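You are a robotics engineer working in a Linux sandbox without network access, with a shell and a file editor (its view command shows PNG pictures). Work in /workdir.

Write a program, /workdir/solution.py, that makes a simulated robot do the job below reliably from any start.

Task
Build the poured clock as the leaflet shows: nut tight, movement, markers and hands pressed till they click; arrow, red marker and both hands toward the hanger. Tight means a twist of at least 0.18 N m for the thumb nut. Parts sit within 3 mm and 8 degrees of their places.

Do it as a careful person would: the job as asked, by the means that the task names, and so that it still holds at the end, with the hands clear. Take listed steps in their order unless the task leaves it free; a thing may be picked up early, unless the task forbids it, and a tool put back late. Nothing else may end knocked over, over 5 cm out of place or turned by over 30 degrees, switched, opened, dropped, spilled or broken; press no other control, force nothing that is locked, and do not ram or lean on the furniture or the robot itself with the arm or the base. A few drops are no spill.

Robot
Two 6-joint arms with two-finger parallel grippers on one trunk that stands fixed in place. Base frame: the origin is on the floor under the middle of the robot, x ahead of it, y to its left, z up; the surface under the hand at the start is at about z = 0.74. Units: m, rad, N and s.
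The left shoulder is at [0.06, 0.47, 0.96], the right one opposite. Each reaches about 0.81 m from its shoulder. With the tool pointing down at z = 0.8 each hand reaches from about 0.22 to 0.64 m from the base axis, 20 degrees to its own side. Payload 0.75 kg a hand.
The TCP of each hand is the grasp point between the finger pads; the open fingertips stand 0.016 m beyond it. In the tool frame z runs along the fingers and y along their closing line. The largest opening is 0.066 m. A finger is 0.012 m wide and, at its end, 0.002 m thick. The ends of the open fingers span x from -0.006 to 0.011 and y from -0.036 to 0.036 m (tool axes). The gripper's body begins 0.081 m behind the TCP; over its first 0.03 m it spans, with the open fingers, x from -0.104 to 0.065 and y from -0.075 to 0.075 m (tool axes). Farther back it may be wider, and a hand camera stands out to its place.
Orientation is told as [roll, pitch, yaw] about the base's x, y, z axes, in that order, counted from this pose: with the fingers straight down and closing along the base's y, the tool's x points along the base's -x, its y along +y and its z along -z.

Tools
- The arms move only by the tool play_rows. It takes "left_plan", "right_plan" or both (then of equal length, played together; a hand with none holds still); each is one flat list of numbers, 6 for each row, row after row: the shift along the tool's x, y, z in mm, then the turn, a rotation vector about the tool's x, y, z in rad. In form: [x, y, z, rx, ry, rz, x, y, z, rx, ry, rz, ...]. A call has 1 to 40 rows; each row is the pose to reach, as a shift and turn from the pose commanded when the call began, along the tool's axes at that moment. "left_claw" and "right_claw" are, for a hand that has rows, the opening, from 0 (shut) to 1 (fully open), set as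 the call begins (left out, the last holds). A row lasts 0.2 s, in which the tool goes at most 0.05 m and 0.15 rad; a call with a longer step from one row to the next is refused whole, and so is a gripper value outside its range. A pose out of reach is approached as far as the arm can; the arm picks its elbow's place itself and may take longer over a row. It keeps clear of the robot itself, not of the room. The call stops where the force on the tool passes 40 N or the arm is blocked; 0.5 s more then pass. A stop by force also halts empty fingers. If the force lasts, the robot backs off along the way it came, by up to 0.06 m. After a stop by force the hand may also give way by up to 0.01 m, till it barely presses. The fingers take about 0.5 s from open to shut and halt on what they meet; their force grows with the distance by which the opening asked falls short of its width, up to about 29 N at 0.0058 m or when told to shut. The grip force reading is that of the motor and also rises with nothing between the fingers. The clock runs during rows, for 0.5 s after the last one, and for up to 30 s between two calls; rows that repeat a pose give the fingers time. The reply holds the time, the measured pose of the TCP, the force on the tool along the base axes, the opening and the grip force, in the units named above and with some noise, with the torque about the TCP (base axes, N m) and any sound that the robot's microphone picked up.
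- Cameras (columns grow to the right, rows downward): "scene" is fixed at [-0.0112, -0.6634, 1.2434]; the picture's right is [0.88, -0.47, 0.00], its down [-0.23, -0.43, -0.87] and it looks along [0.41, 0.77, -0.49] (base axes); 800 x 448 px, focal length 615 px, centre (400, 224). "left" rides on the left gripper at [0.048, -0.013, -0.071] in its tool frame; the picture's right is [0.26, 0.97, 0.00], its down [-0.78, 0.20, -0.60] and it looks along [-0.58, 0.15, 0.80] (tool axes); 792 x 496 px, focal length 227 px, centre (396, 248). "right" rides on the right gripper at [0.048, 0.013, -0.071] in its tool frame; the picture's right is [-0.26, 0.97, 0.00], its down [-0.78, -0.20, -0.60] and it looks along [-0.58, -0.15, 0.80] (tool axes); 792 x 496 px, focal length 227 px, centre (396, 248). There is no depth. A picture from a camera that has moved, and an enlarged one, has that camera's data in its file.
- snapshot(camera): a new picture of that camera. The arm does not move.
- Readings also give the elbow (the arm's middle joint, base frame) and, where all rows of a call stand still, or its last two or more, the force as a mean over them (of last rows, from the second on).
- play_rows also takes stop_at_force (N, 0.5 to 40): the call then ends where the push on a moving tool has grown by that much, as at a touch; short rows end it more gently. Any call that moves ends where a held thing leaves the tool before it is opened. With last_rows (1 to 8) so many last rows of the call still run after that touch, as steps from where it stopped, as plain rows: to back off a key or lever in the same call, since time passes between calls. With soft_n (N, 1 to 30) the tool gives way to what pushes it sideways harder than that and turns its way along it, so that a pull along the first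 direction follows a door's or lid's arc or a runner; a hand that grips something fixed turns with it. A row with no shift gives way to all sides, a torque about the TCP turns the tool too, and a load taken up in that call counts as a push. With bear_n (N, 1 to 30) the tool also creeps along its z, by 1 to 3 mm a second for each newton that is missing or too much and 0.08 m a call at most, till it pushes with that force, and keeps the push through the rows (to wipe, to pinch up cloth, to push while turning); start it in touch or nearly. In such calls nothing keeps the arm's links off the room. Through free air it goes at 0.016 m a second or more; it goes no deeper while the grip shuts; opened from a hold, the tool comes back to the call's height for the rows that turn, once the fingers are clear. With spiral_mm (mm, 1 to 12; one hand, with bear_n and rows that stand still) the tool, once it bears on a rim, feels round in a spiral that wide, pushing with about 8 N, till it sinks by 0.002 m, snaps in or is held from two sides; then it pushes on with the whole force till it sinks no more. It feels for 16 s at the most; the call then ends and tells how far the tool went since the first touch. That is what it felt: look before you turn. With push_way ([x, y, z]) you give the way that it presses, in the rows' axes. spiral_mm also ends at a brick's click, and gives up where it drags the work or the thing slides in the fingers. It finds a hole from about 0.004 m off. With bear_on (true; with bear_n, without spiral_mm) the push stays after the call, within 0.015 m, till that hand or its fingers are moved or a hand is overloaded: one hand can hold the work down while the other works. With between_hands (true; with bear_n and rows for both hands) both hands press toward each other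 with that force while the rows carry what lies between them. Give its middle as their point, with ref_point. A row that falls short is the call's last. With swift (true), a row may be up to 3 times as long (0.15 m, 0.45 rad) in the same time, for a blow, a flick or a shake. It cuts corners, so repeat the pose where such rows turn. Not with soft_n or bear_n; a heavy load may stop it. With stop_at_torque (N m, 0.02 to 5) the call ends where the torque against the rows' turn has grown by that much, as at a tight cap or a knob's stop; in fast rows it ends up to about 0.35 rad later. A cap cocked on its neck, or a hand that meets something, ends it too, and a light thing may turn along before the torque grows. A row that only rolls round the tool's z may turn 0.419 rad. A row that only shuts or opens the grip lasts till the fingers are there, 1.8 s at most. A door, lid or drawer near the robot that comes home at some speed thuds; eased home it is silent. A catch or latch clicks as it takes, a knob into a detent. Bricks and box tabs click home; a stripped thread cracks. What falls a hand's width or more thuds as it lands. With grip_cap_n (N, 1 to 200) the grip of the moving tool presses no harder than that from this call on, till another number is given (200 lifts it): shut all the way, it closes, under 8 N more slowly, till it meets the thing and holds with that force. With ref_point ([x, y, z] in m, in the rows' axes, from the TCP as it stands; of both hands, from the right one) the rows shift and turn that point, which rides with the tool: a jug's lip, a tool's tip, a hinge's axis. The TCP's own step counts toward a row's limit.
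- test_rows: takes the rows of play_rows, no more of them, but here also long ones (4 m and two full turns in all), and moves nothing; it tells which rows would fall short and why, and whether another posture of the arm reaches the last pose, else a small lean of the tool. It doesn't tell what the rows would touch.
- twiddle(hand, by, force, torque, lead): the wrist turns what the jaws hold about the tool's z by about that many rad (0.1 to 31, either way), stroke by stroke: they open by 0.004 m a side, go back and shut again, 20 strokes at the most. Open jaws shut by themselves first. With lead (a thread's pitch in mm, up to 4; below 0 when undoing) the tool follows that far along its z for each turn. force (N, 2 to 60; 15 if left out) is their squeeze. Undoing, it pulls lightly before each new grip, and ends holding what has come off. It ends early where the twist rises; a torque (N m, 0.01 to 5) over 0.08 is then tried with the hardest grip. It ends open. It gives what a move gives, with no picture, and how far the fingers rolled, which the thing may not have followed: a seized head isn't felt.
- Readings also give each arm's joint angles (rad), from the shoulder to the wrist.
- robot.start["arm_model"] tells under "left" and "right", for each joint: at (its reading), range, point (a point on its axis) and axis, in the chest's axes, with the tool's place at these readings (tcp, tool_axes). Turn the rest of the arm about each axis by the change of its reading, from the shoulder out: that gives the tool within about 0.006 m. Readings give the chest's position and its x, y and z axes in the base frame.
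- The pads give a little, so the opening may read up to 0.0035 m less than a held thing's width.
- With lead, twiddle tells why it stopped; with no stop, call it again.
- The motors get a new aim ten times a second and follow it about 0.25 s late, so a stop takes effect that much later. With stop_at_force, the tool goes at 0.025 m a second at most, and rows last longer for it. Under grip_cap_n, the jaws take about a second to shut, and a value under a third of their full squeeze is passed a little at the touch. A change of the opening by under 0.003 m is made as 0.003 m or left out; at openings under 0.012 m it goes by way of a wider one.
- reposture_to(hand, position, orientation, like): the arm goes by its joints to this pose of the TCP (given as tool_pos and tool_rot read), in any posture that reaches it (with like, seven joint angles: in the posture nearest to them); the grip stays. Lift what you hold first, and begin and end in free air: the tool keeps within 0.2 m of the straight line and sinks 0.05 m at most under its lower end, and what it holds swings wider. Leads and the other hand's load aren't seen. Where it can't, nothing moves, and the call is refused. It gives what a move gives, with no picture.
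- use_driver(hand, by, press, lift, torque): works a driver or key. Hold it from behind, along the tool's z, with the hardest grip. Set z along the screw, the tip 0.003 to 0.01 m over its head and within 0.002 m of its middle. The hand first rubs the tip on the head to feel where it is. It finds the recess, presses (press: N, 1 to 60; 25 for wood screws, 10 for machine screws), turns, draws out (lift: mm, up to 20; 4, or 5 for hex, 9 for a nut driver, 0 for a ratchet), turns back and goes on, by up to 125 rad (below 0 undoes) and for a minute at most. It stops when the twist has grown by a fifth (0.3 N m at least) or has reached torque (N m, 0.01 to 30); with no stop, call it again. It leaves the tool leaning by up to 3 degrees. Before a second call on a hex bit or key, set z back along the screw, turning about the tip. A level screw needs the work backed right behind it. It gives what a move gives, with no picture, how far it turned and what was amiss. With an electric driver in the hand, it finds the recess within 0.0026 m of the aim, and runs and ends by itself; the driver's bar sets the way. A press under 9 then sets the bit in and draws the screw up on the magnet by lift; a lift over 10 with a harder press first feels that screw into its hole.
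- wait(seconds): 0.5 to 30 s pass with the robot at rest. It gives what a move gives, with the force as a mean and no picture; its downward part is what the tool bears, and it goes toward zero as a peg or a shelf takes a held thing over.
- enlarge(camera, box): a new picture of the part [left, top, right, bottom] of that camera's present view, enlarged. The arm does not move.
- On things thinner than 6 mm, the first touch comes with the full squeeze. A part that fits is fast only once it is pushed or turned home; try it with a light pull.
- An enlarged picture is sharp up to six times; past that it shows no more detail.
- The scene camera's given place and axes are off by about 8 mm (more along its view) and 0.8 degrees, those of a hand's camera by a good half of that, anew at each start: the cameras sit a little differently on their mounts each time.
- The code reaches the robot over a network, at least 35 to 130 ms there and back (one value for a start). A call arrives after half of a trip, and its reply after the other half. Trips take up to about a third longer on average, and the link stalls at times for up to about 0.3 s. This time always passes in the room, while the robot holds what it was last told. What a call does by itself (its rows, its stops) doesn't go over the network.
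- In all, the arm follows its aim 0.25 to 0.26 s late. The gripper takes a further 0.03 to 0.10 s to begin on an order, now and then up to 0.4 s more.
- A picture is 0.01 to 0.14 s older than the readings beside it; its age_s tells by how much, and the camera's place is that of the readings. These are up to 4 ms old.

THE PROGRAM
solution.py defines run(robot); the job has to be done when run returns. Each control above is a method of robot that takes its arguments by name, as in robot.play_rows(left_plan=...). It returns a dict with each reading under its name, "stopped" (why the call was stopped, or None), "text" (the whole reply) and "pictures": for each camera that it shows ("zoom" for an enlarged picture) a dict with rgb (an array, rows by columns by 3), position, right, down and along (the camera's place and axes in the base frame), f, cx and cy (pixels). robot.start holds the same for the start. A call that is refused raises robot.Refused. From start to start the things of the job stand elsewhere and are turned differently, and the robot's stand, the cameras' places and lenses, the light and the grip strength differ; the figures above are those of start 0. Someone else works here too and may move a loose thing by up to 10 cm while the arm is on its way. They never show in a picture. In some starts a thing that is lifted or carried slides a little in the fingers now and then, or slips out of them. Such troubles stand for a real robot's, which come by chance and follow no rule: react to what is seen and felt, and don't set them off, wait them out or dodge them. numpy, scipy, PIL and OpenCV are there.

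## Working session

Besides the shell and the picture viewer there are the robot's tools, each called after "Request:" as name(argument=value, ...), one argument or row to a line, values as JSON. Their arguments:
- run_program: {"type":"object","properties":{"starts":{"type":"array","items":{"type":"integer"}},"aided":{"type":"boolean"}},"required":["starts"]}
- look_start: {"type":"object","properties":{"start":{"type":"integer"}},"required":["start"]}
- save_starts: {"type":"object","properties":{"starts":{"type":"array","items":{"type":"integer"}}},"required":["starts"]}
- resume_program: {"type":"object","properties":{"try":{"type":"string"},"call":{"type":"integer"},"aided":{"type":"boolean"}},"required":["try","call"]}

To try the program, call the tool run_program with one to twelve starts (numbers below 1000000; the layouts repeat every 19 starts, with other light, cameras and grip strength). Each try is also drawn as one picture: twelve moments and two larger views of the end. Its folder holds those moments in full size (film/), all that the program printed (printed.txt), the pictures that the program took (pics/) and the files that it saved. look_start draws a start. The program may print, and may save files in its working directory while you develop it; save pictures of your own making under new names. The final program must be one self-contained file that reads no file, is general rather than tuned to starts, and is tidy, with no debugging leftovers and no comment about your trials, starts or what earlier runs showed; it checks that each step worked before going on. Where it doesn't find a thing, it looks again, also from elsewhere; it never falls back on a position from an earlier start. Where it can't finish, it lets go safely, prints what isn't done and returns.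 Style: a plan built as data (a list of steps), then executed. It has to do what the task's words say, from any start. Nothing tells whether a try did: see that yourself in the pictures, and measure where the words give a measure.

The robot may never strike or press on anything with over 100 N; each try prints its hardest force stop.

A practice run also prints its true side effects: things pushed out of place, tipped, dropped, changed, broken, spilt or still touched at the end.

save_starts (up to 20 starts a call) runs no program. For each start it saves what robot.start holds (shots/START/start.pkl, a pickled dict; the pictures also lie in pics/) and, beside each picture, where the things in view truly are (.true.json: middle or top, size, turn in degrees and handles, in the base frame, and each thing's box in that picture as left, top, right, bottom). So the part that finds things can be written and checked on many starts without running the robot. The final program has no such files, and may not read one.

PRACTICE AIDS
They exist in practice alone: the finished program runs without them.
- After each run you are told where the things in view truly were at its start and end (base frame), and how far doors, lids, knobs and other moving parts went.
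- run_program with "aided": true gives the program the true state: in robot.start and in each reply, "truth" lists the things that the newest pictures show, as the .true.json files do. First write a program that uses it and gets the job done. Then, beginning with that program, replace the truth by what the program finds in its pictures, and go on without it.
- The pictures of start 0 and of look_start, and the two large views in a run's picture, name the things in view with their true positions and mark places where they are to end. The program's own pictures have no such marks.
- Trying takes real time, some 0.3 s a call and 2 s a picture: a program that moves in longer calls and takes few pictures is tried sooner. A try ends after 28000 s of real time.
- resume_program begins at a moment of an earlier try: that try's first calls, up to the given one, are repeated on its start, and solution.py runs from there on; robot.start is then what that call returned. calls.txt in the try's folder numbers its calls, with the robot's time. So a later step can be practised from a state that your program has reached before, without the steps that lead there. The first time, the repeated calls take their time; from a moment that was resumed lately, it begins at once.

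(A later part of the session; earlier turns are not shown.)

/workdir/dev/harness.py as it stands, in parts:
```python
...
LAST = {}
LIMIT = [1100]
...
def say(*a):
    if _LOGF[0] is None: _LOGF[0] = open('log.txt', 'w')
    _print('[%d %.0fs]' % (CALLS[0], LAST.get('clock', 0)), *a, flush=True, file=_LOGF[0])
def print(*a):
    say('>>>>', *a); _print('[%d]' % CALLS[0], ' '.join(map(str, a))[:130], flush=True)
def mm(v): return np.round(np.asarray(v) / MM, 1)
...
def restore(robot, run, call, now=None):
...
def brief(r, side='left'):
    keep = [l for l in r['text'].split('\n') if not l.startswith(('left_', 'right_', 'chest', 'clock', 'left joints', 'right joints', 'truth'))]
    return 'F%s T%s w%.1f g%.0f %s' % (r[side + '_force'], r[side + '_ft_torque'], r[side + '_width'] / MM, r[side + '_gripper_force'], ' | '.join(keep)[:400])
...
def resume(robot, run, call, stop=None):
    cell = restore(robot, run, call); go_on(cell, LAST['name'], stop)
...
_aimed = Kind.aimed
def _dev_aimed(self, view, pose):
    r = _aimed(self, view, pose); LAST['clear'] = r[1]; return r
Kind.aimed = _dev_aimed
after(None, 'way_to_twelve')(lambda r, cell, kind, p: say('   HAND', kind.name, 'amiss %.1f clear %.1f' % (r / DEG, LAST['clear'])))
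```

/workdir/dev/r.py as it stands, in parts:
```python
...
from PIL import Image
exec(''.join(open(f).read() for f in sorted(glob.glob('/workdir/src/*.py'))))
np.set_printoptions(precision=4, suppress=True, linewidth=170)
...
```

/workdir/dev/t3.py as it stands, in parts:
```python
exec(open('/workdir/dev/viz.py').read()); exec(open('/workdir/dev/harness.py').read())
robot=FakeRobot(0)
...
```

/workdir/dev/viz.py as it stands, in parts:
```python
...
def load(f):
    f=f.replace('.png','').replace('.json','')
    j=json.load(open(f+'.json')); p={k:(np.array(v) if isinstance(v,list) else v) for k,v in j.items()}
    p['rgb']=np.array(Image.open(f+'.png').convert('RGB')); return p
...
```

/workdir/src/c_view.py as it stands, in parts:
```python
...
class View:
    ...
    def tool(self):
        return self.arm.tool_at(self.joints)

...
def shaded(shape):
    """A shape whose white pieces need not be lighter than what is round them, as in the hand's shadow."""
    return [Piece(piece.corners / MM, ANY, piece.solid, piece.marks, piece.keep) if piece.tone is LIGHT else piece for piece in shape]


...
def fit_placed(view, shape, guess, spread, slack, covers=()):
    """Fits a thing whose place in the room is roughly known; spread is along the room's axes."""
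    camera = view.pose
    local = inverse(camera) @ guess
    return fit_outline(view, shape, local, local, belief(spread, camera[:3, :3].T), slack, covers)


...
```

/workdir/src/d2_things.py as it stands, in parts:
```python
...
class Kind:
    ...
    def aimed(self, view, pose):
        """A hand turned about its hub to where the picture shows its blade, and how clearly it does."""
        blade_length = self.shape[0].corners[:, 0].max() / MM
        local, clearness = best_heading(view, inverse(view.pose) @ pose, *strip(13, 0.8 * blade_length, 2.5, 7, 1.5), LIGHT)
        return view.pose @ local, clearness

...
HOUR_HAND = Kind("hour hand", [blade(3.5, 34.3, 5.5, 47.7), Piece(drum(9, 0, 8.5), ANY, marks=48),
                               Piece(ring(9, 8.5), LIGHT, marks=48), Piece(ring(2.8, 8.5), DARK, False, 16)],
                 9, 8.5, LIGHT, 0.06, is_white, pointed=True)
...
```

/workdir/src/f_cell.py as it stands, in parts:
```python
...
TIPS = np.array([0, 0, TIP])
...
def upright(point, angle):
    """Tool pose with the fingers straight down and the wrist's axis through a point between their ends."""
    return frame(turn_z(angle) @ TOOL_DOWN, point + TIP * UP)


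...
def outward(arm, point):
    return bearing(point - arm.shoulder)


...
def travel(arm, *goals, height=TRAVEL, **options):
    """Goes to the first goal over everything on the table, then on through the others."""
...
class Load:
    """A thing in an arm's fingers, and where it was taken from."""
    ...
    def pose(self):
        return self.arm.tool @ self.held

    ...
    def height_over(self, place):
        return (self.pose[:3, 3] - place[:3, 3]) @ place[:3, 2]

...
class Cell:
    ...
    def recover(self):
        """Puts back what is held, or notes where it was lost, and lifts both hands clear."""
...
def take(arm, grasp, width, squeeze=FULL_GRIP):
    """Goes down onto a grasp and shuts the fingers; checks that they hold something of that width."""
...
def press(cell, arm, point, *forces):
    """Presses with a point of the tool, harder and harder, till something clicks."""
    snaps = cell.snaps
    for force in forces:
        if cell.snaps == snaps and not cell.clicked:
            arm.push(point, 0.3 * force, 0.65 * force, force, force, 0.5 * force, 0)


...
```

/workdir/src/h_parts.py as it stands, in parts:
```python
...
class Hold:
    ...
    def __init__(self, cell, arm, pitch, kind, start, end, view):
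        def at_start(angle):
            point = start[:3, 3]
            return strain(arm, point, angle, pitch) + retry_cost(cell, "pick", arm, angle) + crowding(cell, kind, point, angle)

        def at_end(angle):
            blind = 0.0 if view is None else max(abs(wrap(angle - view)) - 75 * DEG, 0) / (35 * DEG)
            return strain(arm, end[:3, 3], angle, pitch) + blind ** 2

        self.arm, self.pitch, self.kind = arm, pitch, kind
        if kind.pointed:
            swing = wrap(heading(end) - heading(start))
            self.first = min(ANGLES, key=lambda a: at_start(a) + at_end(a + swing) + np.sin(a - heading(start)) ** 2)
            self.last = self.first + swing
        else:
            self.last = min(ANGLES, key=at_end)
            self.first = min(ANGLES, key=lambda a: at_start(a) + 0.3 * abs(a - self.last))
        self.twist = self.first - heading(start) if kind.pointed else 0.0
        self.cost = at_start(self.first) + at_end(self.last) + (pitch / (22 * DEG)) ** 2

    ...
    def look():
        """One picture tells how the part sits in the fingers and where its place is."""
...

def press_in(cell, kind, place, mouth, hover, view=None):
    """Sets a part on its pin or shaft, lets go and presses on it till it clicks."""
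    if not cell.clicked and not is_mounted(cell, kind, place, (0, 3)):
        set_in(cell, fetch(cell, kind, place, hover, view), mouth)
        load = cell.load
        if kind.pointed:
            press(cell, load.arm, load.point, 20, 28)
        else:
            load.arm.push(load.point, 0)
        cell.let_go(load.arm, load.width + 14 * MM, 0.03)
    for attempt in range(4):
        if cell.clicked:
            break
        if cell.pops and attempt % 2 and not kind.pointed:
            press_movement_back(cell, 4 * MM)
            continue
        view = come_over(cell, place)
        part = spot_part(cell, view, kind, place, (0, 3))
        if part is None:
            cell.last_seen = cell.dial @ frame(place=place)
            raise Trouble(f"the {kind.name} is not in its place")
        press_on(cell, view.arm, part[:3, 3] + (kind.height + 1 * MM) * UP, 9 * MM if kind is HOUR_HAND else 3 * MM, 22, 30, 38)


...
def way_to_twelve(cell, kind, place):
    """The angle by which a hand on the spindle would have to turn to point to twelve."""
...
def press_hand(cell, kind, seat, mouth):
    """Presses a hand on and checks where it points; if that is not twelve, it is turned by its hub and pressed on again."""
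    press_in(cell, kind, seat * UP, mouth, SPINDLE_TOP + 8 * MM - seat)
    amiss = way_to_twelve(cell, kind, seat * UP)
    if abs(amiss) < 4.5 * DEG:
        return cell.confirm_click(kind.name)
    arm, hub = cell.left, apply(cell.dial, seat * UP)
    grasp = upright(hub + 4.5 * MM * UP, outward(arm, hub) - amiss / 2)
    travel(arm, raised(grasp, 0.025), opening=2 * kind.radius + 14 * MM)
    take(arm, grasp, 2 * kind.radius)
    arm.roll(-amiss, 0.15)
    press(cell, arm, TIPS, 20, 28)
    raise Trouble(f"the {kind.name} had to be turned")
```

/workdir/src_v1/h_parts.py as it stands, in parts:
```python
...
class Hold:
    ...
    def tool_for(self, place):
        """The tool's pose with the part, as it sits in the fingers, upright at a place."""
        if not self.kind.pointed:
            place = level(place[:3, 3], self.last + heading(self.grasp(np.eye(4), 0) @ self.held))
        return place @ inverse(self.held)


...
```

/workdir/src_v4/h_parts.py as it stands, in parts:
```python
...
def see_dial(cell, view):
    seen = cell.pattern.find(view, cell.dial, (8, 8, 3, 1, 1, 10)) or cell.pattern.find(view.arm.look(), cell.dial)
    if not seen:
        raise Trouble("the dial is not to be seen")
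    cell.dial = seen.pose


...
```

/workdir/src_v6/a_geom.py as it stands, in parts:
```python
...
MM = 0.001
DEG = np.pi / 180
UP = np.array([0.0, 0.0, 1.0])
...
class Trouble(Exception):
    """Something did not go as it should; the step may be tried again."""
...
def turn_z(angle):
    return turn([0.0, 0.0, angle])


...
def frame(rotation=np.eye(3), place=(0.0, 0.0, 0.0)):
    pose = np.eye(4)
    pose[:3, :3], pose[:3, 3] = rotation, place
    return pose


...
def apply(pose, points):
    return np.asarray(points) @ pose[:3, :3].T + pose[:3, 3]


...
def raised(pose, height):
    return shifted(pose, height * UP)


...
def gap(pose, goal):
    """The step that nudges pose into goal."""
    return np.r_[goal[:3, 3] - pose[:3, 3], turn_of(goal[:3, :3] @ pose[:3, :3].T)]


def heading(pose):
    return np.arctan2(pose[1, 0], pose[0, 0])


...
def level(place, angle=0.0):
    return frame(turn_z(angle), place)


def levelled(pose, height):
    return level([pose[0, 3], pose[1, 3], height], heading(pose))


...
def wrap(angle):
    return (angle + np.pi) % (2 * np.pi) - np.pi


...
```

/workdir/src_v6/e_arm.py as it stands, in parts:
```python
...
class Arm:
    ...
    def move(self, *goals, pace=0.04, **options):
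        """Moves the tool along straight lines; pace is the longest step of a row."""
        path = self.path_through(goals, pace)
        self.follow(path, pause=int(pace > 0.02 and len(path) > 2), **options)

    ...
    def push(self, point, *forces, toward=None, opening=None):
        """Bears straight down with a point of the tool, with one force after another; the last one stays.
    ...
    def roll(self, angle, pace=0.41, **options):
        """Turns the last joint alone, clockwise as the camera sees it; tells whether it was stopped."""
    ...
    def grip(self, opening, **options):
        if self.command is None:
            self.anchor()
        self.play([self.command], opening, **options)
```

```bash
cd /workdir && cat > /tmp/c.py <<'E'
import pickle,glob,numpy as np
for run in sorted(glob.glob('/workdir/runs/042_*')+glob.glob('/workdir/runs/037_*')):
    log=pickle.load(open(run+'/log.pkl','rb'))
    T=[l for l in log if l[3].get('truth')]
    out={}
    for l in T[::-1]:
        d={}
        for t in l[3]['truth']:
            for k in ('case','movement','dial','hour hand','minute hand'):
                if k in t['name']: d[k]=t
        if all(k in d for k in ('case','movement','dial')):
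            print(run[-11:], l[0], log[-1][0], {k:(round(v['yaw']-d['case']['yaw'],1), np.round((np.array(v['centre'][:2])-d['case']['centre'][:2])*1e3,1).tolist()) for k,v in d.items()}); break
    else: print(run,'none')
E
python3 /tmp/c.py
```

```text
037_start40 922 922 {'case': (0.0, [0.0, 0.0]), 'dial': (-1.0, [-23.0, -9.0]), 'movement': (0.0, [-26.0, -11.0])}
037_start41 731 731 {'case': (0.0, [0.0, 0.0]), 'dial': (0.0, [-23.0, -6.0]), 'movement': (0.0, [-28.0, -7.0])}
037_start42 636 636 {'case': (0.0, [0.0, 0.0]), 'dial': (-1.0, [-21.0, -9.0]), 'movement': (1.0, [-26.0, -12.0])}
037_start43 597 597 {'case': (0.0, [0.0, 0.0]), 'dial': (0.0, [-22.0, -9.0]), 'movement': (0.0, [-26.0, -11.0])}
037_start44 158 158 {'case': (0.0, [0.0, 0.0]), 'dial': (-16.0, [55.0, 89.0]), 'movement': (0.0, [-25.0, -14.0])}
037_start45 546 546 {'case': (0.0, [0.0, 0.0]), 'dial': (-1.0, [-21.0, -10.0]), 'movement': (0.0, [-26.0, -12.0])}
037_start46 706 706 {'case': (0.0, [0.0, 0.0]), 'dial': (0.0, [-22.0, -10.0]), 'movement': (0.0, [-26.0, -12.0])}
037_start47 566 566 {'case': (0.0, [0.0, 0.0]), 'dial': (1.0, [-21.0, -10.0]), 'movement': (1.0, [-26.0, -12.0])}
037_start48 612 612 {'case': (0.0, [0.0, 0.0]), 'dial': (-1.0, [-22.0, -9.0]), 'movement': (0.0, [-26.0, -12.0])}
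037_start49 612 612 {'case': (0.0, [0.0, 0.0]), 'dial': (1.0, [-21.0, -11.0]), 'movement': (0.0, [-26.0, -12.0])}
037_start50 534 534 {'case': (0.0, [0.0, 0.0]), 'dial': (1.0, [-21.0, -11.0]), 'movement': (0.0, [-26.0, -13.0])}
037_start51 663 663 {'case': (0.0, [0.0, 0.0]), 'dial': (1.0, [-19.0, -13.0]), 'movement': (1.0, [-24.0, -15.0])}
042_start52 632 632 {'case': (0.0, [0.0, 0.0]), 'dial': (0.0, [-21.0, -11.0]), 'movement': (0.0, [-25.0, -13.0])}
042_start53 567 567 {'case': (0.0, [0.0, 0.0]), 'dial': (0.0, [-22.0, -9.0]), 'movement': (0.0, [-27.0, -11.0])}
042_start54 549 549 {'case': (0.0, [0.0, 0.0]), 'dial': (1.0, [-20.0, -13.0]), 'movement': (0.0, [-24.0, -15.0])}
042_start55 552 552 {'case': (0.0, [0.0, 0.0]), 'dial': (0.0, [-20.0, -13.0]), 'movement': (0.0, [-24.0, -15.0])}
042_start56 622 622 {'case': (0.0, [0.0, 0.0]), 'dial': (0.0, [-19.0, -13.0]), 'movement': (0.0, [-24.0, -15.0])}
042_start57 614 614 {'case': (0.0, [0.0, 0.0]), 'dial': (1.0, [-22.0, -10.0]), 'movement': (0.0, [-27.0, -11.0])}
042_start58 568 568 {'case': (0.0, [0.0, 0.0]), 'dial': (0.0, [-20.0, -13.0]), 'movement': (0.0, [-24.0, -15.0])}
042_start59 583 583 {'case': (0.0, [0.0, 0.0]), 'dial': (1.0, [-20.0, -11.0]), 'movement': (0.0, [-26.0, -13.0])}
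042_start60 565 565 {'case': (0.0, [0.0, 0.0]), 'dial': (1.0, [-22.0, -9.0]), 'movement': (0.0, [-27.0, -10.0])}
042_start61 578 578 {'case': (0.0, [0.0, 0.0]), 'dial': (0.0, [-21.0, -10.0]), 'movement': (0.0, [-26.0, -12.0])}
042_start62 575 575 {'case': (0.0, [0.0, 0.0]), 'dial': (0.0, [-23.0, -5.0]), 'movement': (0.0, [-27.0, -7.0])}
042_start63 621 621 {'case': (0.0, [0.0, 0.0]), 'dial': (0.0, [-21.0, -12.0]), 'movement': (0.0, [-24.0, -14.0])}
```

```bash
cd /workdir && for s in 58 63; do echo == $s; sed -n '/STEP 3 /,/STEP 4 /p' runs/042_start$s/log.txt | cut -c1-200 | head -40; done; echo == 61; sed -n '/STEP 8 /,/STEP 9 /p' runs/042_start61/log.txt | grep -v 'dial \[' | cut -c1-200
```

```text
== 58
[34 53s] ==== STEP 3 press the movement into the case
[38 57s]    fit_movement None None
[40 61s]    fit_movement [339.9 296.3 742.5] h1.7 t0.4 q0.92 n179 | true clock movement [0.33, 0.295] h1 t0 z[0.744, 0.797]
[40 61s]    chose movement 0
[44 65s]    located [340.1 296.1 743.2] h1.7 t0.0 moved [ 0.2 -0.2  0.7] | true clock movement [0.33, 0.295] h1 t0 z[0.744, 0.797]
[47 68s]    take [-0.9  1.5 -0.5] mm [ 0.3  0.  -0.3] deg F[-1.0, 0.0, -0.7] w55.0
[48 71s]     TUCK [-1 -1  0] False
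[48 71s]     TUCK [ 1 -1  0] False
[50 72s]     refit [-0.9  1.6  0.5] mm [0.2 0.6 0.4] deg q0.75 n131
[52 77s]       tucked   [-1.9  1.8  0.4] tilt 0.4 h0.0 F[-2.3, 4.8, 5.8] w55.0
[53 79s]    !! play_rows snap None
[53 79s]       push 20  [-1.7  1.6 -1. ] tilt 0.6 h0.2 F[2.6, -4.5, -2.3] w55.0
[53 79s]     TUCK [-1  1  0] True
[55 81s] ==== STEP 4 lay the dial on the case
== 63
[37 56s] ==== STEP 3 press the movement into the case
[42 62s]    fit_movement [328.9 283.3 741. ] h2.6 t0.3 q0.91 n96 | true clock movement [0.323, 0.292] h4 t0 z[0.744, 0.797]
[42 62s]    chose movement 0
[46 66s]    located [328.3 283.5 743.1] h2.6 t0.0 moved [-0.6  0.3  2.1] | true clock movement [0.323, 0.292] h4 t0 z[0.744, 0.797]
[50 70s]    take [ 1.  -1.6  0.8] mm [-0.5 -0.4 -0.3] deg F[-0.1, -0.6, -0.2] w55.0
[51 73s]     TUCK [-1 -1  0] False
[51 73s]     TUCK [ 1 -1  0] False
[53 74s]     refit [-1.3 -1.6  0.5] mm [0.1 0.1 0.3] deg q0.77 n128
[56 80s]       tucked   [-1.5  1.3  0.4] tilt 0.3 h0.0 F[0.2, -0.1, 8.4] w55.0
[57 82s]    !! play_rows snap None
[57 82s]       push 20  [-1.5  1.8 -0.9] tilt 0.3 h0.2 F[0.1, -2.5, -0.5] w55.0
[57 82s]     TUCK [-1  1  0] True
[59 84s] ==== STEP 4 lay the dial on the case
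== 61
[134 198s] ==== STEP 8 tighten the thumb nut
[136 203s]    spot thumb nut [-0.6  0.1  3. ] mm [-0.2 -0.   0.2] deg q0.79 | true thumb nut [0.344, 0.078] h-119 t0 z[0.784, 0.793]
[136 203s]    nut [-0.5  0.2 12. ] twist -0.01
[148 218s]    spot thumb nut [-0.4  0.1 -0.2] mm [-0.2  0.2 -1.8] deg q0.80 | true thumb nut [0.345, 0.078] h-70 t0 z[0.782, 0.791]
[148 218s]    nut [-0.4  0.2 10.7] twist -0.06
[156 233s]    spot thumb nut [-0.5  0.   0. ] mm [-0.5 -0.   0. ] deg q0.82 | true thumb nut [0.344, 0.078] h-8 t0 z[0.781, 0.79]
[156 233s]    nut [-0.4  0.1  9.7] twist -0.1
[163 244s]    spot thumb nut [-0.3  0.1 -0.1] mm [-0.3 -0.3  0.4] deg q0.77 | true thumb nut [0.344, 0.078] h38 t0 z[0.78, 0.789]
[163 244s]    nut [-0.2  0.2  8.7] twist -0.06
[172 257s]    spot thumb nut [-0.4  0.1 -0.1] mm [-0.3 -0.   0.1] deg q0.85 | true thumb nut [0.344, 0.078] h83 t0 z[0.779, 0.788]
[172 257s]    nut [-0.3  0.1  7.6] twist -0.02
[180 271s]    spot thumb nut [-0.4  0.2 -0.1] mm [-0.1  0.1 -0.1] deg q0.77 | true thumb nut [0.344, 0.078] h127 t0 z[0.778, 0.787]
[180 271s]    nut [-0.3  0.2  6.4] twist -0.07
[187 284s]    spot thumb nut [-0.2  0.1 -0.1] mm [-0.4 -0.  -0.2] deg q0.74 | true thumb nut [0.345, 0.079] h173 t0 z[0.777, 0.786]
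[187 284s]    nut [-0.2  0.1  5.4] twist -0.06
[193 295s]    !! play_rows None stopped in row 23 (left hand): the torque grew by the amount asked; the commanded pose is now the measured one
[197 300s]    spot thumb nut [-0.1  0.2 -0.1] mm [-0.3  0.2 -0.3] deg q0.75 | true thumb nut [0.345, 0.079] h-126 t0 z[0.776, 0.785]
[197 300s]    nut [-0.1  0.2  4.3] twist -0.06
[201 305s]    !! play_rows None stopped in row 3 (left hand): the torque grew by the amount asked; the commanded pose is now the measured one
[204 307s]    nip True friction 0.125 twists [-0.01, -0.06, -0.09, -0.09, 0.06, -0.33, -0.04, 0.05, 0.48]
[207 310s] ==== STEP 9 press on the red marker
```

```bash
cd /workdir && grep -l -i crack runs/*/log.txt | head; cp -r src src_v7 && python3 - <<'E'
p='/workdir/src/h_parts.py'; s=open(p).read()
s=s.replace("""    take(arm, grasp, 2 * kind.radius)
    arm.roll(-amiss, 0.15)
""","""    take(arm, grasp, 2 * kind.radius)
    arm.push(TIPS, 8)
    arm.roll(-amiss, 0.15)
""")
open(p,'w').write(s)
E
cat > dev/x.py <<'E'
def experiment(robot):
    LIMIT[0] = 2000
    resume(robot, '042_start58', 499)
E
./build.sh dev/x.py
cat > dev/unused.py <<'E'
import ast, re, collections, glob
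src = ''.join(open(f).read() for f in sorted(glob.glob('/workdir/src/*.py')))
tree = ast.parse(src)
loads = collections.Counter(n.id for n in ast.walk(tree) if isinstance(n, ast.Name) and isinstance(n.ctx, ast.Load))
attrs = collections.Counter(n.attr for n in ast.walk(tree) if isinstance(n, ast.Attribute) and isinstance(n.ctx, ast.Load))
for n in tree.body:
    names = [n.name] if isinstance(n, (ast.FunctionDef, ast.ClassDef)) else [t.id for x in getattr(n, 'targets', []) for t in ast.walk(x) if isinstance(t, ast.Name)]
    for k in names:
        if not loads[k]: print('unused global', k)
    if isinstance(n, ast.ClassDef):
        for m in n.body:
            if isinstance(m, ast.FunctionDef) and not attrs[m.name] and not m.name.startswith('__'): print('unused method', n.name, m.name)
for n in ast.walk(tree):
    if isinstance(n, ast.Attribute) and isinstance(n.ctx, ast.Store) and not attrs[n.attr]: print('unused attr', n.attr)
    if isinstance(n, ast.FunctionDef):
        used = {x.id for x in ast.walk(n) if isinstance(x, ast.Name) and isinstance(x.ctx, ast.Load)}
        for a in n.args.args:
            if a.arg not in used and a.arg != 'self': print('unused arg', n.name, a.arg)
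        for x in ast.walk(n):
            if isinstance(x, ast.Name) and isinstance(x.ctx, ast.Store) and x.id not in used and x.id != '_': print('unused local', n.name, x.id)
# defaults that are never overridden
calls = collections.defaultdict(list)
for n in ast.walk(tree):
    if isinstance(n, ast.Call):
        k = n.func.id if isinstance(n.func, ast.Name) else getattr(n.func, 'attr', None); calls[k].append(n)
for n in ast.walk(tree):
    if isinstance(n, ast.FunctionDef) and n.args.defaults:
        args = [a.arg for a in n.args.args if a.arg != 'self']
        for a in args[-len(n.args.defaults):]:
            i = args.index(a); cs = calls[n.name]
            given = [len(c.args) > i or any(isinstance(x, ast.Starred) for x in c.args) or any(k.arg in (a, None) for k in c.keywords) for c in cs]
            if cs and not any(given): print('never given', n.name, a)
            if cs and all(given): print('always given', n.name, a)
print('longest line', max(len(l) for l in src.split('\n')), sum(len(l) > 140 for l in src.split('\n')))
E
python3 dev/unused.py; grep -n "load.height\b\|self.height\b" src/f_cell.py src/g_steps.py src/h_parts.py
```

```text
2401 solution.py
unused arg off_notch eye
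unused arg is_brass lighter
unused arg is_red lighter
always given marks_of covers
always given best_heading cap
always given spot_part lifts
always given discs seen_share
always given play opening
longest line 146 2
src/f_cell.py:58:        self.arm, self.name, self.shape, self.height, self.origin = arm, name, shaded(shape), height, origin
```

Request:
resume_program(
  try="042_start58",
  call=499,
  aided=true,
)

```text
start 58: the program ran to its end; ended at 796 s after 126 calls; force stops 0; side effects: none; picture: runs/043_start58/film.png
truly, at the start (base frame, m): clock case middle [0.443, 0.038, 0.753], turned 33.0 degrees; poured dial middle [0.488, 0.299, 0.792], turned -89.0 degrees; rubber washer middle [0.494, -0.189, 0.754], turned 89.0 degrees; clock movement middle [0.33, 0.295, 0.771], turned -89.0 degrees; thumb nut middle [0.727, -0.268, 0.744], turned -110.0 degrees; twelve marker middle [0.337, -0.287, 0.75], turned 89.0 degrees; hour marker middle [0.386, -0.34, 0.75], turned 89.0 degrees; hour marker middle [0.339, -0.183, 0.75], turned 89.0 degrees; quarter marker middle [0.388, -0.236, 0.75], turned 89.0 degrees; hour marker middle [0.437, -0.289, 0.75], turned 89.0 degrees; hour marker middle [0.336, -0.339, 0.75], turned 89.0 degrees; quarter marker middle [0.439, -0.185, 0.75], turned 89.0 degrees; hour marker middle [0.338, -0.235, 0.75], turned 89.0 degrees; hour marker middle [0.387, -0.288, 0.75], turned 89.0 degrees; quarter marker middle [0.436, -0.341, 0.75], turned 89.0 degrees; hour marker middle [0.389, -0.184, 0.75], turned 89.0 degrees
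truly, at the end (base frame, m): clock case middle [0.349, -0.013, 0.753], turned -65.0 degrees; poured dial middle [0.328, -0.024, 0.77], turned -64.0 degrees; rubber washer middle [0.327, -0.023, 0.774], turned 87.0 degrees; clock movement middle [0.323, -0.025, 0.775], turned -65.0 degrees; thumb nut middle [0.328, -0.023, 0.78], turned -138.0 degrees; twelve marker middle [0.398, 0.01, 0.778], turned 42.0 degrees; hour marker middle [0.322, -0.101, 0.778], turned 85.0 degrees; hour marker middle [0.334, 0.054, 0.778], turned 58.0 degrees; quarter marker middle [0.258, -0.057, 0.778], turned 118.0 degrees; hour marker middle [0.284, -0.088, 0.778], turned 89.0 degrees; hour marker middle [0.392, -0.067, 0.778], turned 88.0 degrees; quarter marker middle [0.294, 0.047, 0.778], turned 89.0 degrees; hour marker middle [0.372, 0.041, 0.778], turned 45.0 degrees; hour marker middle [0.406, -0.029, 0.778], turned 98.0 degrees; quarter marker middle [0.362, -0.094, 0.778], turned 90.0 degrees; hour marker middle [0.263, 0.02, 0.778], turned 91.0 degrees
[526] press on the hour hand: the hour hand had to be turned
[539] press on the hour hand: the hour hand had to be turned
[551] press on the hour hand: the hour hand had to be turned
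[561] press on the hour hand: the hour hand had to be turned
[571] press on the hour hand: the hour hand had to be turned
[581] press on the hour hand: the hour hand had to be turned
[592] press on the hour hand: the hour hand had to be turned
[602] press on the hour hand: the hour hand had to be turned
[612] press on the hour hand: the hour hand had to be turned
[622] press on the hour hand: the hour hand had to be turned
[625] end; sim 796 real 295 s
```

```bash
cd /workdir && cut -c1-170 runs/043_start58/log.txt | sed -n '1,90p'
```

```text
[499 0s] ==== STEP 21 press on the hour hand
[499 0s]    hold right pitch 0 first 10 last 37 cost 0.0
[501 655s]    located [ 512.8 -260.9  745.9] h0.1 t0.0 moved [ 0.3 -0.6 -1.2] | true quarter marker [0.36, -0.091] h-180 t0 z[0.772, 0.783]
[504 658s]    take [1.2 0.6 0.6] mm [ 0.1 -0.5  0.2] deg F[4.3, 2.2, -0.2] w16.6
[506 661s]     refit [-1.4  0.  -0.6] mm [-0.2  0.6  0.3] deg q0.74 n83
[506 661s]     dial [332.3 -20.5 772.1] h26.9 t0.0 | [-0.1  0.1  0.1] mm [0. 0. 0.] deg n216
[513 668s]       lined    [ 1.5  1.1 15.5] tilt 0.8 h-0.1 F[0.9, 1.7, -0.3] w16.8
[514 669s]       lower 4  [-0.2 -0.3  4.8] tilt 0.9 h-0.1 F[-4.2, -4.9, 2.5] w16.8
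[514 669s]     PECK hour hand True
[515 670s]    !! play_rows snap None
[515 670s]       push 20  [-0.7 -0.5  0.6] tilt 1.0 h-0.1 F[4.9, 8.0, -3.2] w16.8
[520 679s]     dial [331.8 -21.1 772.6] h26.2 t0.2 | [-0.5 -0.6  0.4] mm [-0.2  0.1 -0.8] deg n375
[520 679s]    HAND hour hand amiss 28.0 clear 4.5
[524 684s]    take [-0.8  1.9 -0.6] mm [0.5 0.4 0.1] deg F[-5.8, 9.3, -0.2] w15.8
[526 686s] >>>> press on the hour hand: the hour hand had to be turned
[528 689s]    recovered
[530 690s]     dial [332.1 -21.3 772.5] h26.3 t0.1 | [ 0.3 -0.2 -0.1] mm [-0.1 -0.   0.1] deg n362
[530 690s]    HAND hour hand amiss 28.0 clear 4.5
[537 697s]    take [-0.8  1.2 -1.6] mm [ 0.2  0.6 -0. ] deg F[0.0, 0.5, -0.3] w15.8
[539 699s] >>>> press on the hour hand: the hour hand had to be turned
[541 702s]    recovered
[543 703s]     dial [331.7 -20.3 772.5] h26.2 t0.2 | [-0.4  1.  -0. ] mm [-0.2  0.  -0.1] deg n367
[543 703s]    HAND hour hand amiss 28.0 clear 4.5
[549 710s]    take [ 0.4 -1.6 -1.3] mm [-0.4  0.4  0.1] deg F[6.3, -10.3, 1.1] w15.8
[551 712s] >>>> press on the hour hand: the hour hand had to be turned
[553 714s]    recovered
[555 715s]     dial [332.1 -20.2 772.7] h26.2 t0.2 | [0.4 0.2 0.2] mm [-0.2  0.1 -0. ] deg n368
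[555 715s]    HAND hour hand amiss 28.0 clear 4.5
[559 720s]    take [-0.9  1.4 -1.1] mm [0.2 0.3 0.1] deg F[-2.7, 6.2, 0.4] w15.8
[561 723s] >>>> press on the hour hand: the hour hand had to be turned
[563 726s]    recovered
[565 726s]     dial [332.2 -19.9 772.7] h25.8 t0.2 | [ 0.1  0.3 -0. ] mm [-0.1  0.1 -0.4] deg n368
[565 726s]    HAND hour hand amiss 28.0 clear 4.5
[569 732s]    take [-0.5  1.  -0.2] mm [ 0.5  0.4 -0.1] deg F[-2.3, 2.8, 0.6] w15.8
[571 734s] >>>> press on the hour hand: the hour hand had to be turned
[573 737s]    recovered
[575 738s]     dial [332.5 -20.6 772.6] h25.9 t0.1 | [ 0.3 -0.7 -0. ] mm [-0.1  0.1  0.1] deg n371
[575 738s]    HAND hour hand amiss 28.0 clear 4.5
[579 743s]    take [ 0.2  0.7 -0.5] mm [0.2 0.3 0.1] deg F[1.1, -2.0, -0.7] w15.8
[581 745s] >>>> press on the hour hand: the hour hand had to be turned
[583 748s]    recovered
[585 749s]     dial [333.1 -20.9 772.5] h25.9 t0.2 | [ 0.6 -0.3 -0.1] mm [-0.1  0.1 -0. ] deg n369
[585 749s]    HAND hour hand amiss 28.0 clear 4.5
[590 754s]    take [ 0.5 -0.1  1.2] mm [-0.3  0.2  0.2] deg F[0.7, -1.9, 0.6] w15.8
[592 757s] >>>> press on the hour hand: the hour hand had to be turned
[594 759s]    recovered
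[596 761s]     dial [333.7 -21.  772.5] h25.8 t0.2 | [ 0.6 -0.1  0. ] mm [-0.2 -0.  -0. ] deg n369
[596 761s]    HAND hour hand amiss 28.0 clear 4.5
[600 766s]    take [-0.3  0.6  0.8] mm [0.3 0.4 0. ] deg F[-4.2, 6.9, 0.6] w15.8
[602 768s] >>>> press on the hour hand: the hour hand had to be turned
[604 771s]    recovered
[606 772s]     dial [334.4 -21.9 772.8] h26.1 t0.2 | [ 0.7 -0.9  0.3] mm [-0.2  0.   0.2] deg n365
[606 772s]    HAND hour hand amiss 28.0 clear 4.5
[610 777s]    take [-0.5  0.1 -0.9] mm [-0.   0.1  0.1] deg F[1.6, -1.6, 0.1] w15.8
[612 779s] >>>> press on the hour hand: the hour hand had to be turned
[614 781s]    recovered
[616 783s]     dial [333.8 -22.1 772.9] h26.0 t0.2 | [-0.6 -0.1  0. ] mm [-0.2  0.1 -0.1] deg n369
[616 783s]    HAND hour hand amiss 28.0 clear 4.5
[620 788s]    take [-0.3  1.5 -2.6] mm [0.5 0.4 0. ] deg F[4.9, -8.2, -0.4] w15.8
[622 790s] >>>> press on the hour hand: the hour hand had to be turned
[624 793s]    recovered
[624 793s] FAILED
[625 796s] >>>> end; sim 796 real 295 s
```

```bash
cd /workdir && cp src_v7/h_parts.py src/h_parts.py && sed -n '1,3p;20,28p' runs/043_start58/calls.txt | cut -c1-100; cat > dev/x.py <<'E'
def experiment(robot):
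    LIMIT[0] = 2000
    cell = restore(robot, '042_start58', 499, 520); cell.snaps += 1
    kind, seat = HOUR_HAND, 14.5 * MM
    for pull in (0, -5, -10, 0):
        amiss = way_to_twelve(cell, kind, seat * UP)
        if abs(amiss) < 0.1: amiss = 0.3
        arm, hub = cell.left, apply(cell.dial, seat * UP)
        grasp = upright(hub + 4.5 * MM * UP, outward(arm, hub) - amiss / 2)
        travel(arm, raised(grasp, 0.025), opening=2 * kind.radius + 14 * MM)
        take(arm, grasp, 2 * kind.radius)
        if pull: arm.push(TIPS, pull, pull)
        say('pull', pull, brief(LAST['reply']), mm(arm.tool[:3, 3] - grasp[:3, 3]))
        for k in range(5):
            arm.roll(-amiss / 5, 0.15); say('   roll', '%.1f' % (gap(grasp, arm.tool)[5] / DEG), mm(arm.tool[:3, 3] - grasp[:3, 3]), brief(LAST['reply'])[:100])
        press(cell, arm, TIPS, 20, 28)
        cell.recover()
    way_to_twelve(cell, kind, seat * UP)
E
./build.sh dev/x.py
```

```text
1 1.2 s reposture_to
2 2.2 s play_rows
3 3.0 s reposture_to
20 32.9 s play_rows
21 33.0 s snapshot
22 36.4 s play_rows
23 36.5 s snapshot
24 37.5 s play_rows
25 37.6 s snapshot
26 38.9 s play_rows
27 39.7 s play_rows
28 40.7 s play_rows
2415 solution.py
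```

Request:
resume_program(
  try="043_start58",
  call=520,
  aided=true,
)

```text
start 58: the program ran to its end; ended at 740 s after 64 calls; force stops 0; side effects: none; picture: runs/044_start58/film.png
truly, at the start (base frame, m): clock case middle [0.443, 0.038, 0.753], turned 33.0 degrees; poured dial middle [0.488, 0.299, 0.792], turned -89.0 degrees; rubber washer middle [0.494, -0.189, 0.754], turned 89.0 degrees; clock movement middle [0.33, 0.295, 0.771], turned -89.0 degrees; thumb nut middle [0.727, -0.268, 0.744], turned -110.0 degrees; twelve marker middle [0.337, -0.287, 0.75], turned 89.0 degrees; hour marker middle [0.386, -0.34, 0.75], turned 89.0 degrees; hour marker middle [0.339, -0.183, 0.75], turned 89.0 degrees; quarter marker middle [0.388, -0.236, 0.75], turned 89.0 degrees; hour marker middle [0.437, -0.289, 0.75], turned 89.0 degrees; hour marker middle [0.336, -0.339, 0.75], turned 89.0 degrees; quarter marker middle [0.439, -0.185, 0.75], turned 89.0 degrees; hour marker middle [0.338, -0.235, 0.75], turned 89.0 degrees; hour marker middle [0.387, -0.288, 0.75], turned 89.0 degrees; quarter marker middle [0.436, -0.341, 0.75], turned 89.0 degrees; hour marker middle [0.389, -0.184, 0.75], turned 89.0 degrees
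truly, at the end (base frame, m): clock case middle [0.352, -0.031, 0.753], turned -103.0 degrees; poured dial middle [0.329, -0.026, 0.77], turned -102.0 degrees; rubber washer middle [0.329, -0.026, 0.774], turned 50.0 degrees; clock movement middle [0.325, -0.025, 0.775], turned -102.0 degrees; thumb nut middle [0.329, -0.026, 0.78], turned -176.0 degrees; twelve marker middle [0.405, -0.043, 0.778], turned 5.0 degrees; hour marker middle [0.277, -0.084, 0.778], turned 48.0 degrees; hour marker middle [0.381, 0.032, 0.778], turned 20.0 degrees; quarter marker middle [0.253, -0.01, 0.778], turned 80.0 degrees; hour marker middle [0.255, -0.05, 0.778], turned 51.0 degrees; hour marker middle [0.353, -0.1, 0.778], turned 51.0 degrees; quarter marker middle [0.345, 0.05, 0.778], turned 51.0 degrees; hour marker middle [0.403, -0.002, 0.778], turned 7.0 degrees; hour marker middle [0.387, -0.078, 0.778], turned 61.0 degrees; quarter marker middle [0.313, -0.103, 0.778], turned 52.0 degrees; hour hand middle [0.349, -0.027, 0.791], turned -95.0 degrees
[584] end; sim 740 real 127 s
```

```bash
cd /workdir && cut -c1-190 runs/044_start58/log.txt
```

```text
[523 680s]     dial [331.5 -21.9 772.4] h26.1 t0.1 | [-0.9 -1.3  0.4] mm [-0.1  0.1 -0.8] deg n358
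[523 680s]    HAND hour hand amiss -2.0 clear 4.5
[531 689s]    take [0.4 0.7 0.1] mm [ 0.2  0.3 -0.1] deg F[-5.3, 8.7, 0.0] w16.8
[531 689s] pull 0 F[-5.3, 8.7, 0.0] T[-0.2, -0.04, -0.01] w16.8 g32  [0.4 0.7 0.1]
[532 690s]    !! play_rows pop None
[532 690s]    roll 2.6 [ 0.7  0.1 -0.1] F[3.7, -7.1, 0.5] T[0.18, 0.04, -0.12] w16.8 g33 heard: pop
[533 690s]    roll 6.1 [0.7 0.1 0.2] F[4.1, -6.6, -0.2] T[0.13, 0.03, -0.09] w16.8 g33 
[534 691s]    roll 9.7 [0.8 0.2 1.2] F[4.1, -7.4, 2.7] T[0.19, 0.07, -0.11] w16.8 g33 
[535 692s]    roll 13.2 [0.9 0.3 1.3] F[-0.3, 2.2, 1.0] T[0.19, 0.08, -0.12] w16.8 g33 
[536 693s]    roll 16.6 [0.8 0.5 1.3] F[-0.2, 1.3, -0.1] T[0.07, 0.04, -0.11] w16.8 g34 
[537 695s]    !! play_rows snap None
[539 697s]    recovered
[541 698s]     dial [332.1 -20.9 772.9] h26.2 t0.2 | [0.6 1.1 0.5] mm [-0.2  0.   0.1] deg n358
[541 698s]    HAND hour hand amiss -19.0 clear 4.5
[545 703s]    take [ 0.2  0.3 -1. ] mm [0.1 0.  0. ] deg F[2.4, -5.8, 0.9] w16.8
[546 704s] pull -5 F[2.9, -3.5, -5.7] T[0.04, 0.04, -0.04] w16.8 g33  [-0.3  0.8 -0.6]
[547 705s]    roll -2.9 [ 0.9 -0.7  0.7] F[6.5, -11.7, -5.9] T[0.05, 0.07, 0.11] w16.8 g33 
[548 706s]    roll -6.9 [ 0.9 -0.7  1. ] F[3.5, -9.2, -9.1] T[-0.07, -0.09, 0.09] w16.8 g33 
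[549 707s]    roll -10.8 [ 0.8 -0.5  1.2] F[2.1, -4.0, -8.5] T[-0.02, -0.06, 0.07] w16.8 g32 
[550 708s]    roll -14.6 [ 1.  -0.5  1.5] F[2.6, -5.6, -8.0] T[-0.02, -0.08, 0.09] w16.8 g33 
[551 708s]    roll -18.2 [ 1.1 -0.6  1.8] F[3.3, -5.0, -8.0] T[0.01, -0.05, 0.06] w16.8 g33 
[553 711s]    recovered
[555 712s]     dial [333.1 -21.9 772.4] h7.8 t0.2 | [ 1.  -1.  -0.5] mm [ -0.2   0.  -18.5] deg n358
[555 712s]    HAND hour hand amiss -19.0 clear 4.5
[560 718s]    take [0.2 0.6 0.8] mm [-0.3  0.4 -0.1] deg F[-3.0, 5.4, 0.2] w16.3
[561 718s] pull -10 F[3.2, -6.4, -9.1] T[0.12, -0.02, 0.02] w16.3 g32  [ 1.2 -1.4  7. ]
[562 719s]    roll -3.2 [ 1.4 -1.5  7.3] F[4.2, -7.5, -8.4] T[0.04, 0.09, 0.12] w16.3 g33 
[563 720s]    roll -7.3 [ 1.6 -1.9  8.2] F[2.9, -4.3, -8.0] T[-0.07, -0.04, 0.09] w16.3 g33 
[564 721s]    roll -11.0 [ 2.4 -2.8  9.3] F[4.9, -8.1, -7.6] T[0.01, 0.04, 0.12] w16.3 g34 
[565 722s]    roll -14.9 [ 2.5 -2.9  9.5] F[2.4, -4.6, -7.2] T[-0.04, -0.08, 0.06] w16.3 g33 
[566 722s]    roll -18.6 [ 2.7 -3.1  9.7] F[7.4, -13.3, -7.7] T[0.13, 0.03, 0.09] w16.3 g33 
[568 725s]    recovered
[570 726s]     dial [335.4 -25.6 772.3] h-11.3 t0.2 | [ 2.3 -3.7 -0.1] mm [ -0.2  -0.  -19.1] deg n360
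[570 726s]    HAND hour hand amiss -19.0 clear 4.5
[574 731s]    take [0.3 0.4 0.2] mm [0.1 0.  0.1] deg F[-0.5, 1.8, -0.5] w16.3
[574 731s] pull 0 F[-0.5, 1.8, -0.5] T[-0.13, 0.03, 0.01] w16.3 g33  [0.3 0.4 0.2]
[575 731s]    roll -3.1 [0.3 0.5 0.2] F[2.0, -4.0, 0.5] T[0.12, -0.01, 0.18] w16.1 g33 
[576 732s]    roll -6.8 [0.3 0.4 0.2] F[1.8, -3.5, 0.0] T[0.06, 0.0, 0.14] w15.8 g34 
[577 733s]    !! play_rows pop None
[577 733s]    roll -10.8 [0.2 0.4 0.3] F[2.4, -3.0, 0.3] T[0.05, 0.02, 0.09] w15.8 g33 heard: pop
[578 734s]    roll -14.5 [0.4 0.6 0.3] F[1.8, -4.2, 1.0] T[0.07, 0.01, 0.04] w15.8 g33 
[579 734s]    roll -18.4 [0.3 0.5 0.4] F[2.7, -3.1, -0.1] T[0.13, -0.03, 0.09] w15.8 g33 
[580 736s]    !! play_rows snap None
[582 739s]    recovered
[584 740s]     dial [335.6 -25.3 772.3] h-11.8 t0.2 | [ 0.1  0.3 -0. ] mm [-0.2  0.1 -0.5] deg n348
[584 740s]    HAND hour hand amiss -8.0 clear 4.5
[584 740s] >>>> end; sim 740 real 127 s
```

```bash
cd /workdir && python3 - <<'E'
p='/workdir/src/h_parts.py'; s=open(p).read()
s=s.replace('''def press_in(cell, kind, place, mouth, hover, view=None):
''','''def aim_hand(cell, kind):
    """Opens the fingers round a hand that sits loose on the spindle, to see its blade, and turns it to twelve."""
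    load, arm = cell.load, cell.load.arm
    for _ in range(3):
        arm.push(load.point, 0, 0, opening=arm.FULL_OPENING)
        view = arm.look(load.pose[:3, 3], 0.06)
        see_dial(cell, view)
        hub = fit_placed(view, shaded(kind.shape[1:]), levelled(cell.dial, load.pose[2, 3]), [0.8, 0.8, 3, 1, 1, 1], 2 * MM).pose
        hand, clearness = kind.aimed(view, hub)
        arm.grip(0)
        if arm.opening < load.width - 3 * MM:
            raise Trouble(f"the {kind.name} has fallen off the spindle")
        amiss = wrap(heading(cell.dial) - heading(hand))
        if clearness < 2.5 or abs(amiss) < 2.5 * DEG:
            return
        arm.move(level(load.pose[:3, 3], amiss) @ frame(place=-load.pose[:3, 3]) @ arm.tool, pace=0.005, free=False)


def press_in(cell, kind, place, mouth, hover, view=None):
''')
s=s.replace('''        if kind.pointed:
            press(cell, load.arm, load.point, 20, 28)
''','''        if kind.pointed and not cell.clicked:
            aim_hand(cell, kind)
            press(cell, load.arm, load.point, 20, 28)
''')
open(p,'w').write(s)
p='/workdir/dev/harness.py'; s=open(p).read()
s=s.replace("""    r = _aimed(self, view, pose); LAST['clear'] = r[1]; return r
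""","""    r = _aimed(self, view, pose); LAST['clear'] = r[1]; cell = LAST['cell']
    if cell.load: say('   AIM', self.name, 'amiss %.1f clear %.1f' % (wrap(heading(cell.dial) - heading(r[0])) / DEG, r[1]), 'hub', mm(pose[:3, 3] - cell.dial[:3, 3]), 'held', mm(cell.load.pose[:3, 3] - cell.dial[:3, 3]))
    return r
""")
s+='''
TWIST = {}
_set_in = set_in
def set_in(cell, look, mouth):
    load = cell.load
    if TWIST.get(load.name):
        refit = Load.refit; Load.refit = lambda s, v: None
        a = TWIST[load.name].pop(0) * DEG
        def look2():
            seat = look(); seat = seat @ frame(turn_z(a)); load.arm.move(load.tool_for(raised(seat, max(load.height_over(seat), mouth + 5 * MM)))); Load.refit = refit; look(); return seat
        Load.refit = refit
        return _set_in(cell, look2, mouth)
    return _set_in(cell, look, mouth)
'''
open(p,'w').write(s)
E
cat > dev/x.py <<'E'
CK = {52: 576, 58: 499, 62: 0, 63: 0}
def experiment(robot):
    LIMIT[0] = 2000
    TWIST['hour hand'] = [25]; TWIST['minute hand'] = [-15]
    resume(robot, '042_start52', 576)
E
./build.sh dev/x.py; grep 'STEP 21' runs/042_start*/log.txt | cut -c1-60
```

```text
2436 solution.py
runs/042_start52/log.txt:[576 805s] ==== STEP 21 press on th
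runs/042_start53/log.txt:[527 712s] ==== STEP 21 press on th
runs/042_start54/log.txt:[511 654s] ==== STEP 21 press on th
runs/042_start55/log.txt:[501 637s] ==== STEP 21 press on th
runs/042_start56/log.txt:[579 770s] ==== STEP 21 press on th
runs/042_start57/log.txt:[565 693s] ==== STEP 21 press on th
runs/042_start58/log.txt:[499 652s] ==== STEP 21 press on th
runs/042_start59/log.txt:[538 731s] ==== STEP 21 press on th
runs/042_start60/log.txt:[525 686s] ==== STEP 21 press on th
runs/042_start61/log.txt:[532 705s] ==== STEP 21 press on th
runs/042_start62/log.txt:[517 706s] ==== STEP 21 press on th
runs/042_start63/log.txt:[573 707s] ==== STEP 21 press on th
```

Request:
resume_program(
  try="042_start52",
  call=576,
  aided=true,
)

```text
start 52: the program ran to its end; ended at 934 s after 105 calls; force stops 0; side effects: none; picture: runs/045_start52/film.png
truly, at the start (base frame, m): clock case middle [0.437, 0.128, 0.753], turned -14.0 degrees; poured dial middle [0.507, 0.392, 0.792], turned -101.0 degrees; rubber washer middle [0.499, -0.067, 0.754], turned 88.0 degrees; clock movement middle [0.352, 0.421, 0.771], turned -101.0 degrees; thumb nut middle [0.583, -0.077, 0.748], turned -41.0 degrees; twelve marker middle [0.341, -0.162, 0.75], turned 88.0 degrees; hour marker middle [0.389, -0.216, 0.75], turned 88.0 degrees; hour marker middle [0.344, -0.058, 0.75], turned 88.0 degrees; quarter marker middle [0.392, -0.112, 0.75], turned 88.0 degrees; hour marker middle [0.441, -0.166, 0.75], turned 88.0 degrees; hour marker middle [0.339, -0.214, 0.75], turned 88.0 degrees; quarter marker middle [0.444, -0.062, 0.75], turned 88.0 degrees; hour marker middle [0.342, -0.11, 0.75], turned 88.0 degrees; hour marker middle [0.391, -0.164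, 0.75], turned 88.0 degrees; quarter marker middle [0.439, -0.218, 0.75], turned 88.0 degrees; hour marker middle [0.394, -0.06, 0.75], turned 88.0 degrees
truly, at the end (base frame, m): clock case middle [0.353, 0.092, 0.753], turned -78.0 degrees; poured dial middle [0.33, 0.087, 0.77], turned -79.0 degrees; rubber washer middle [0.331, 0.088, 0.774], turned 69.0 degrees; clock movement middle [0.325, 0.086, 0.775], turned -78.0 degrees; thumb nut middle [0.33, 0.087, 0.78], turned -68.0 degrees; twelve marker middle [0.407, 0.102, 0.778], turned 36.0 degrees; hour marker middle [0.305, 0.013, 0.778], turned 76.0 degrees; hour marker middle [0.355, 0.161, 0.778], turned 163.0 degrees; quarter marker middle [0.254, 0.071, 0.778], turned 105.0 degrees; hour marker middle [0.272, 0.035, 0.778], turned 53.0 degrees; hour marker middle [0.382, 0.028, 0.778], turned 25.0 degrees; quarter marker middle [0.315, 0.163, 0.778], turned 63.0 degrees; hour marker middle [0.389, 0.138, 0.778], turned 169.0 degrees; hour marker middle [0.404, 0.062, 0.778], turned 43.0 degrees; quarter marker middle [0.346, 0.01, 0.778], turned 74.0 degrees; hour marker middle [0.279, 0.145, 0.778], turned 72.0 degrees
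[615] press on the hour hand: the hour hand had to be turned
[625] press on the hour hand: the hour hand had to be turned
[666] press on the minute hand: the minute hand had to be turned
[676] press on the minute hand: the minute hand had to be turned
[681] end; sim 934 real 196 s
```

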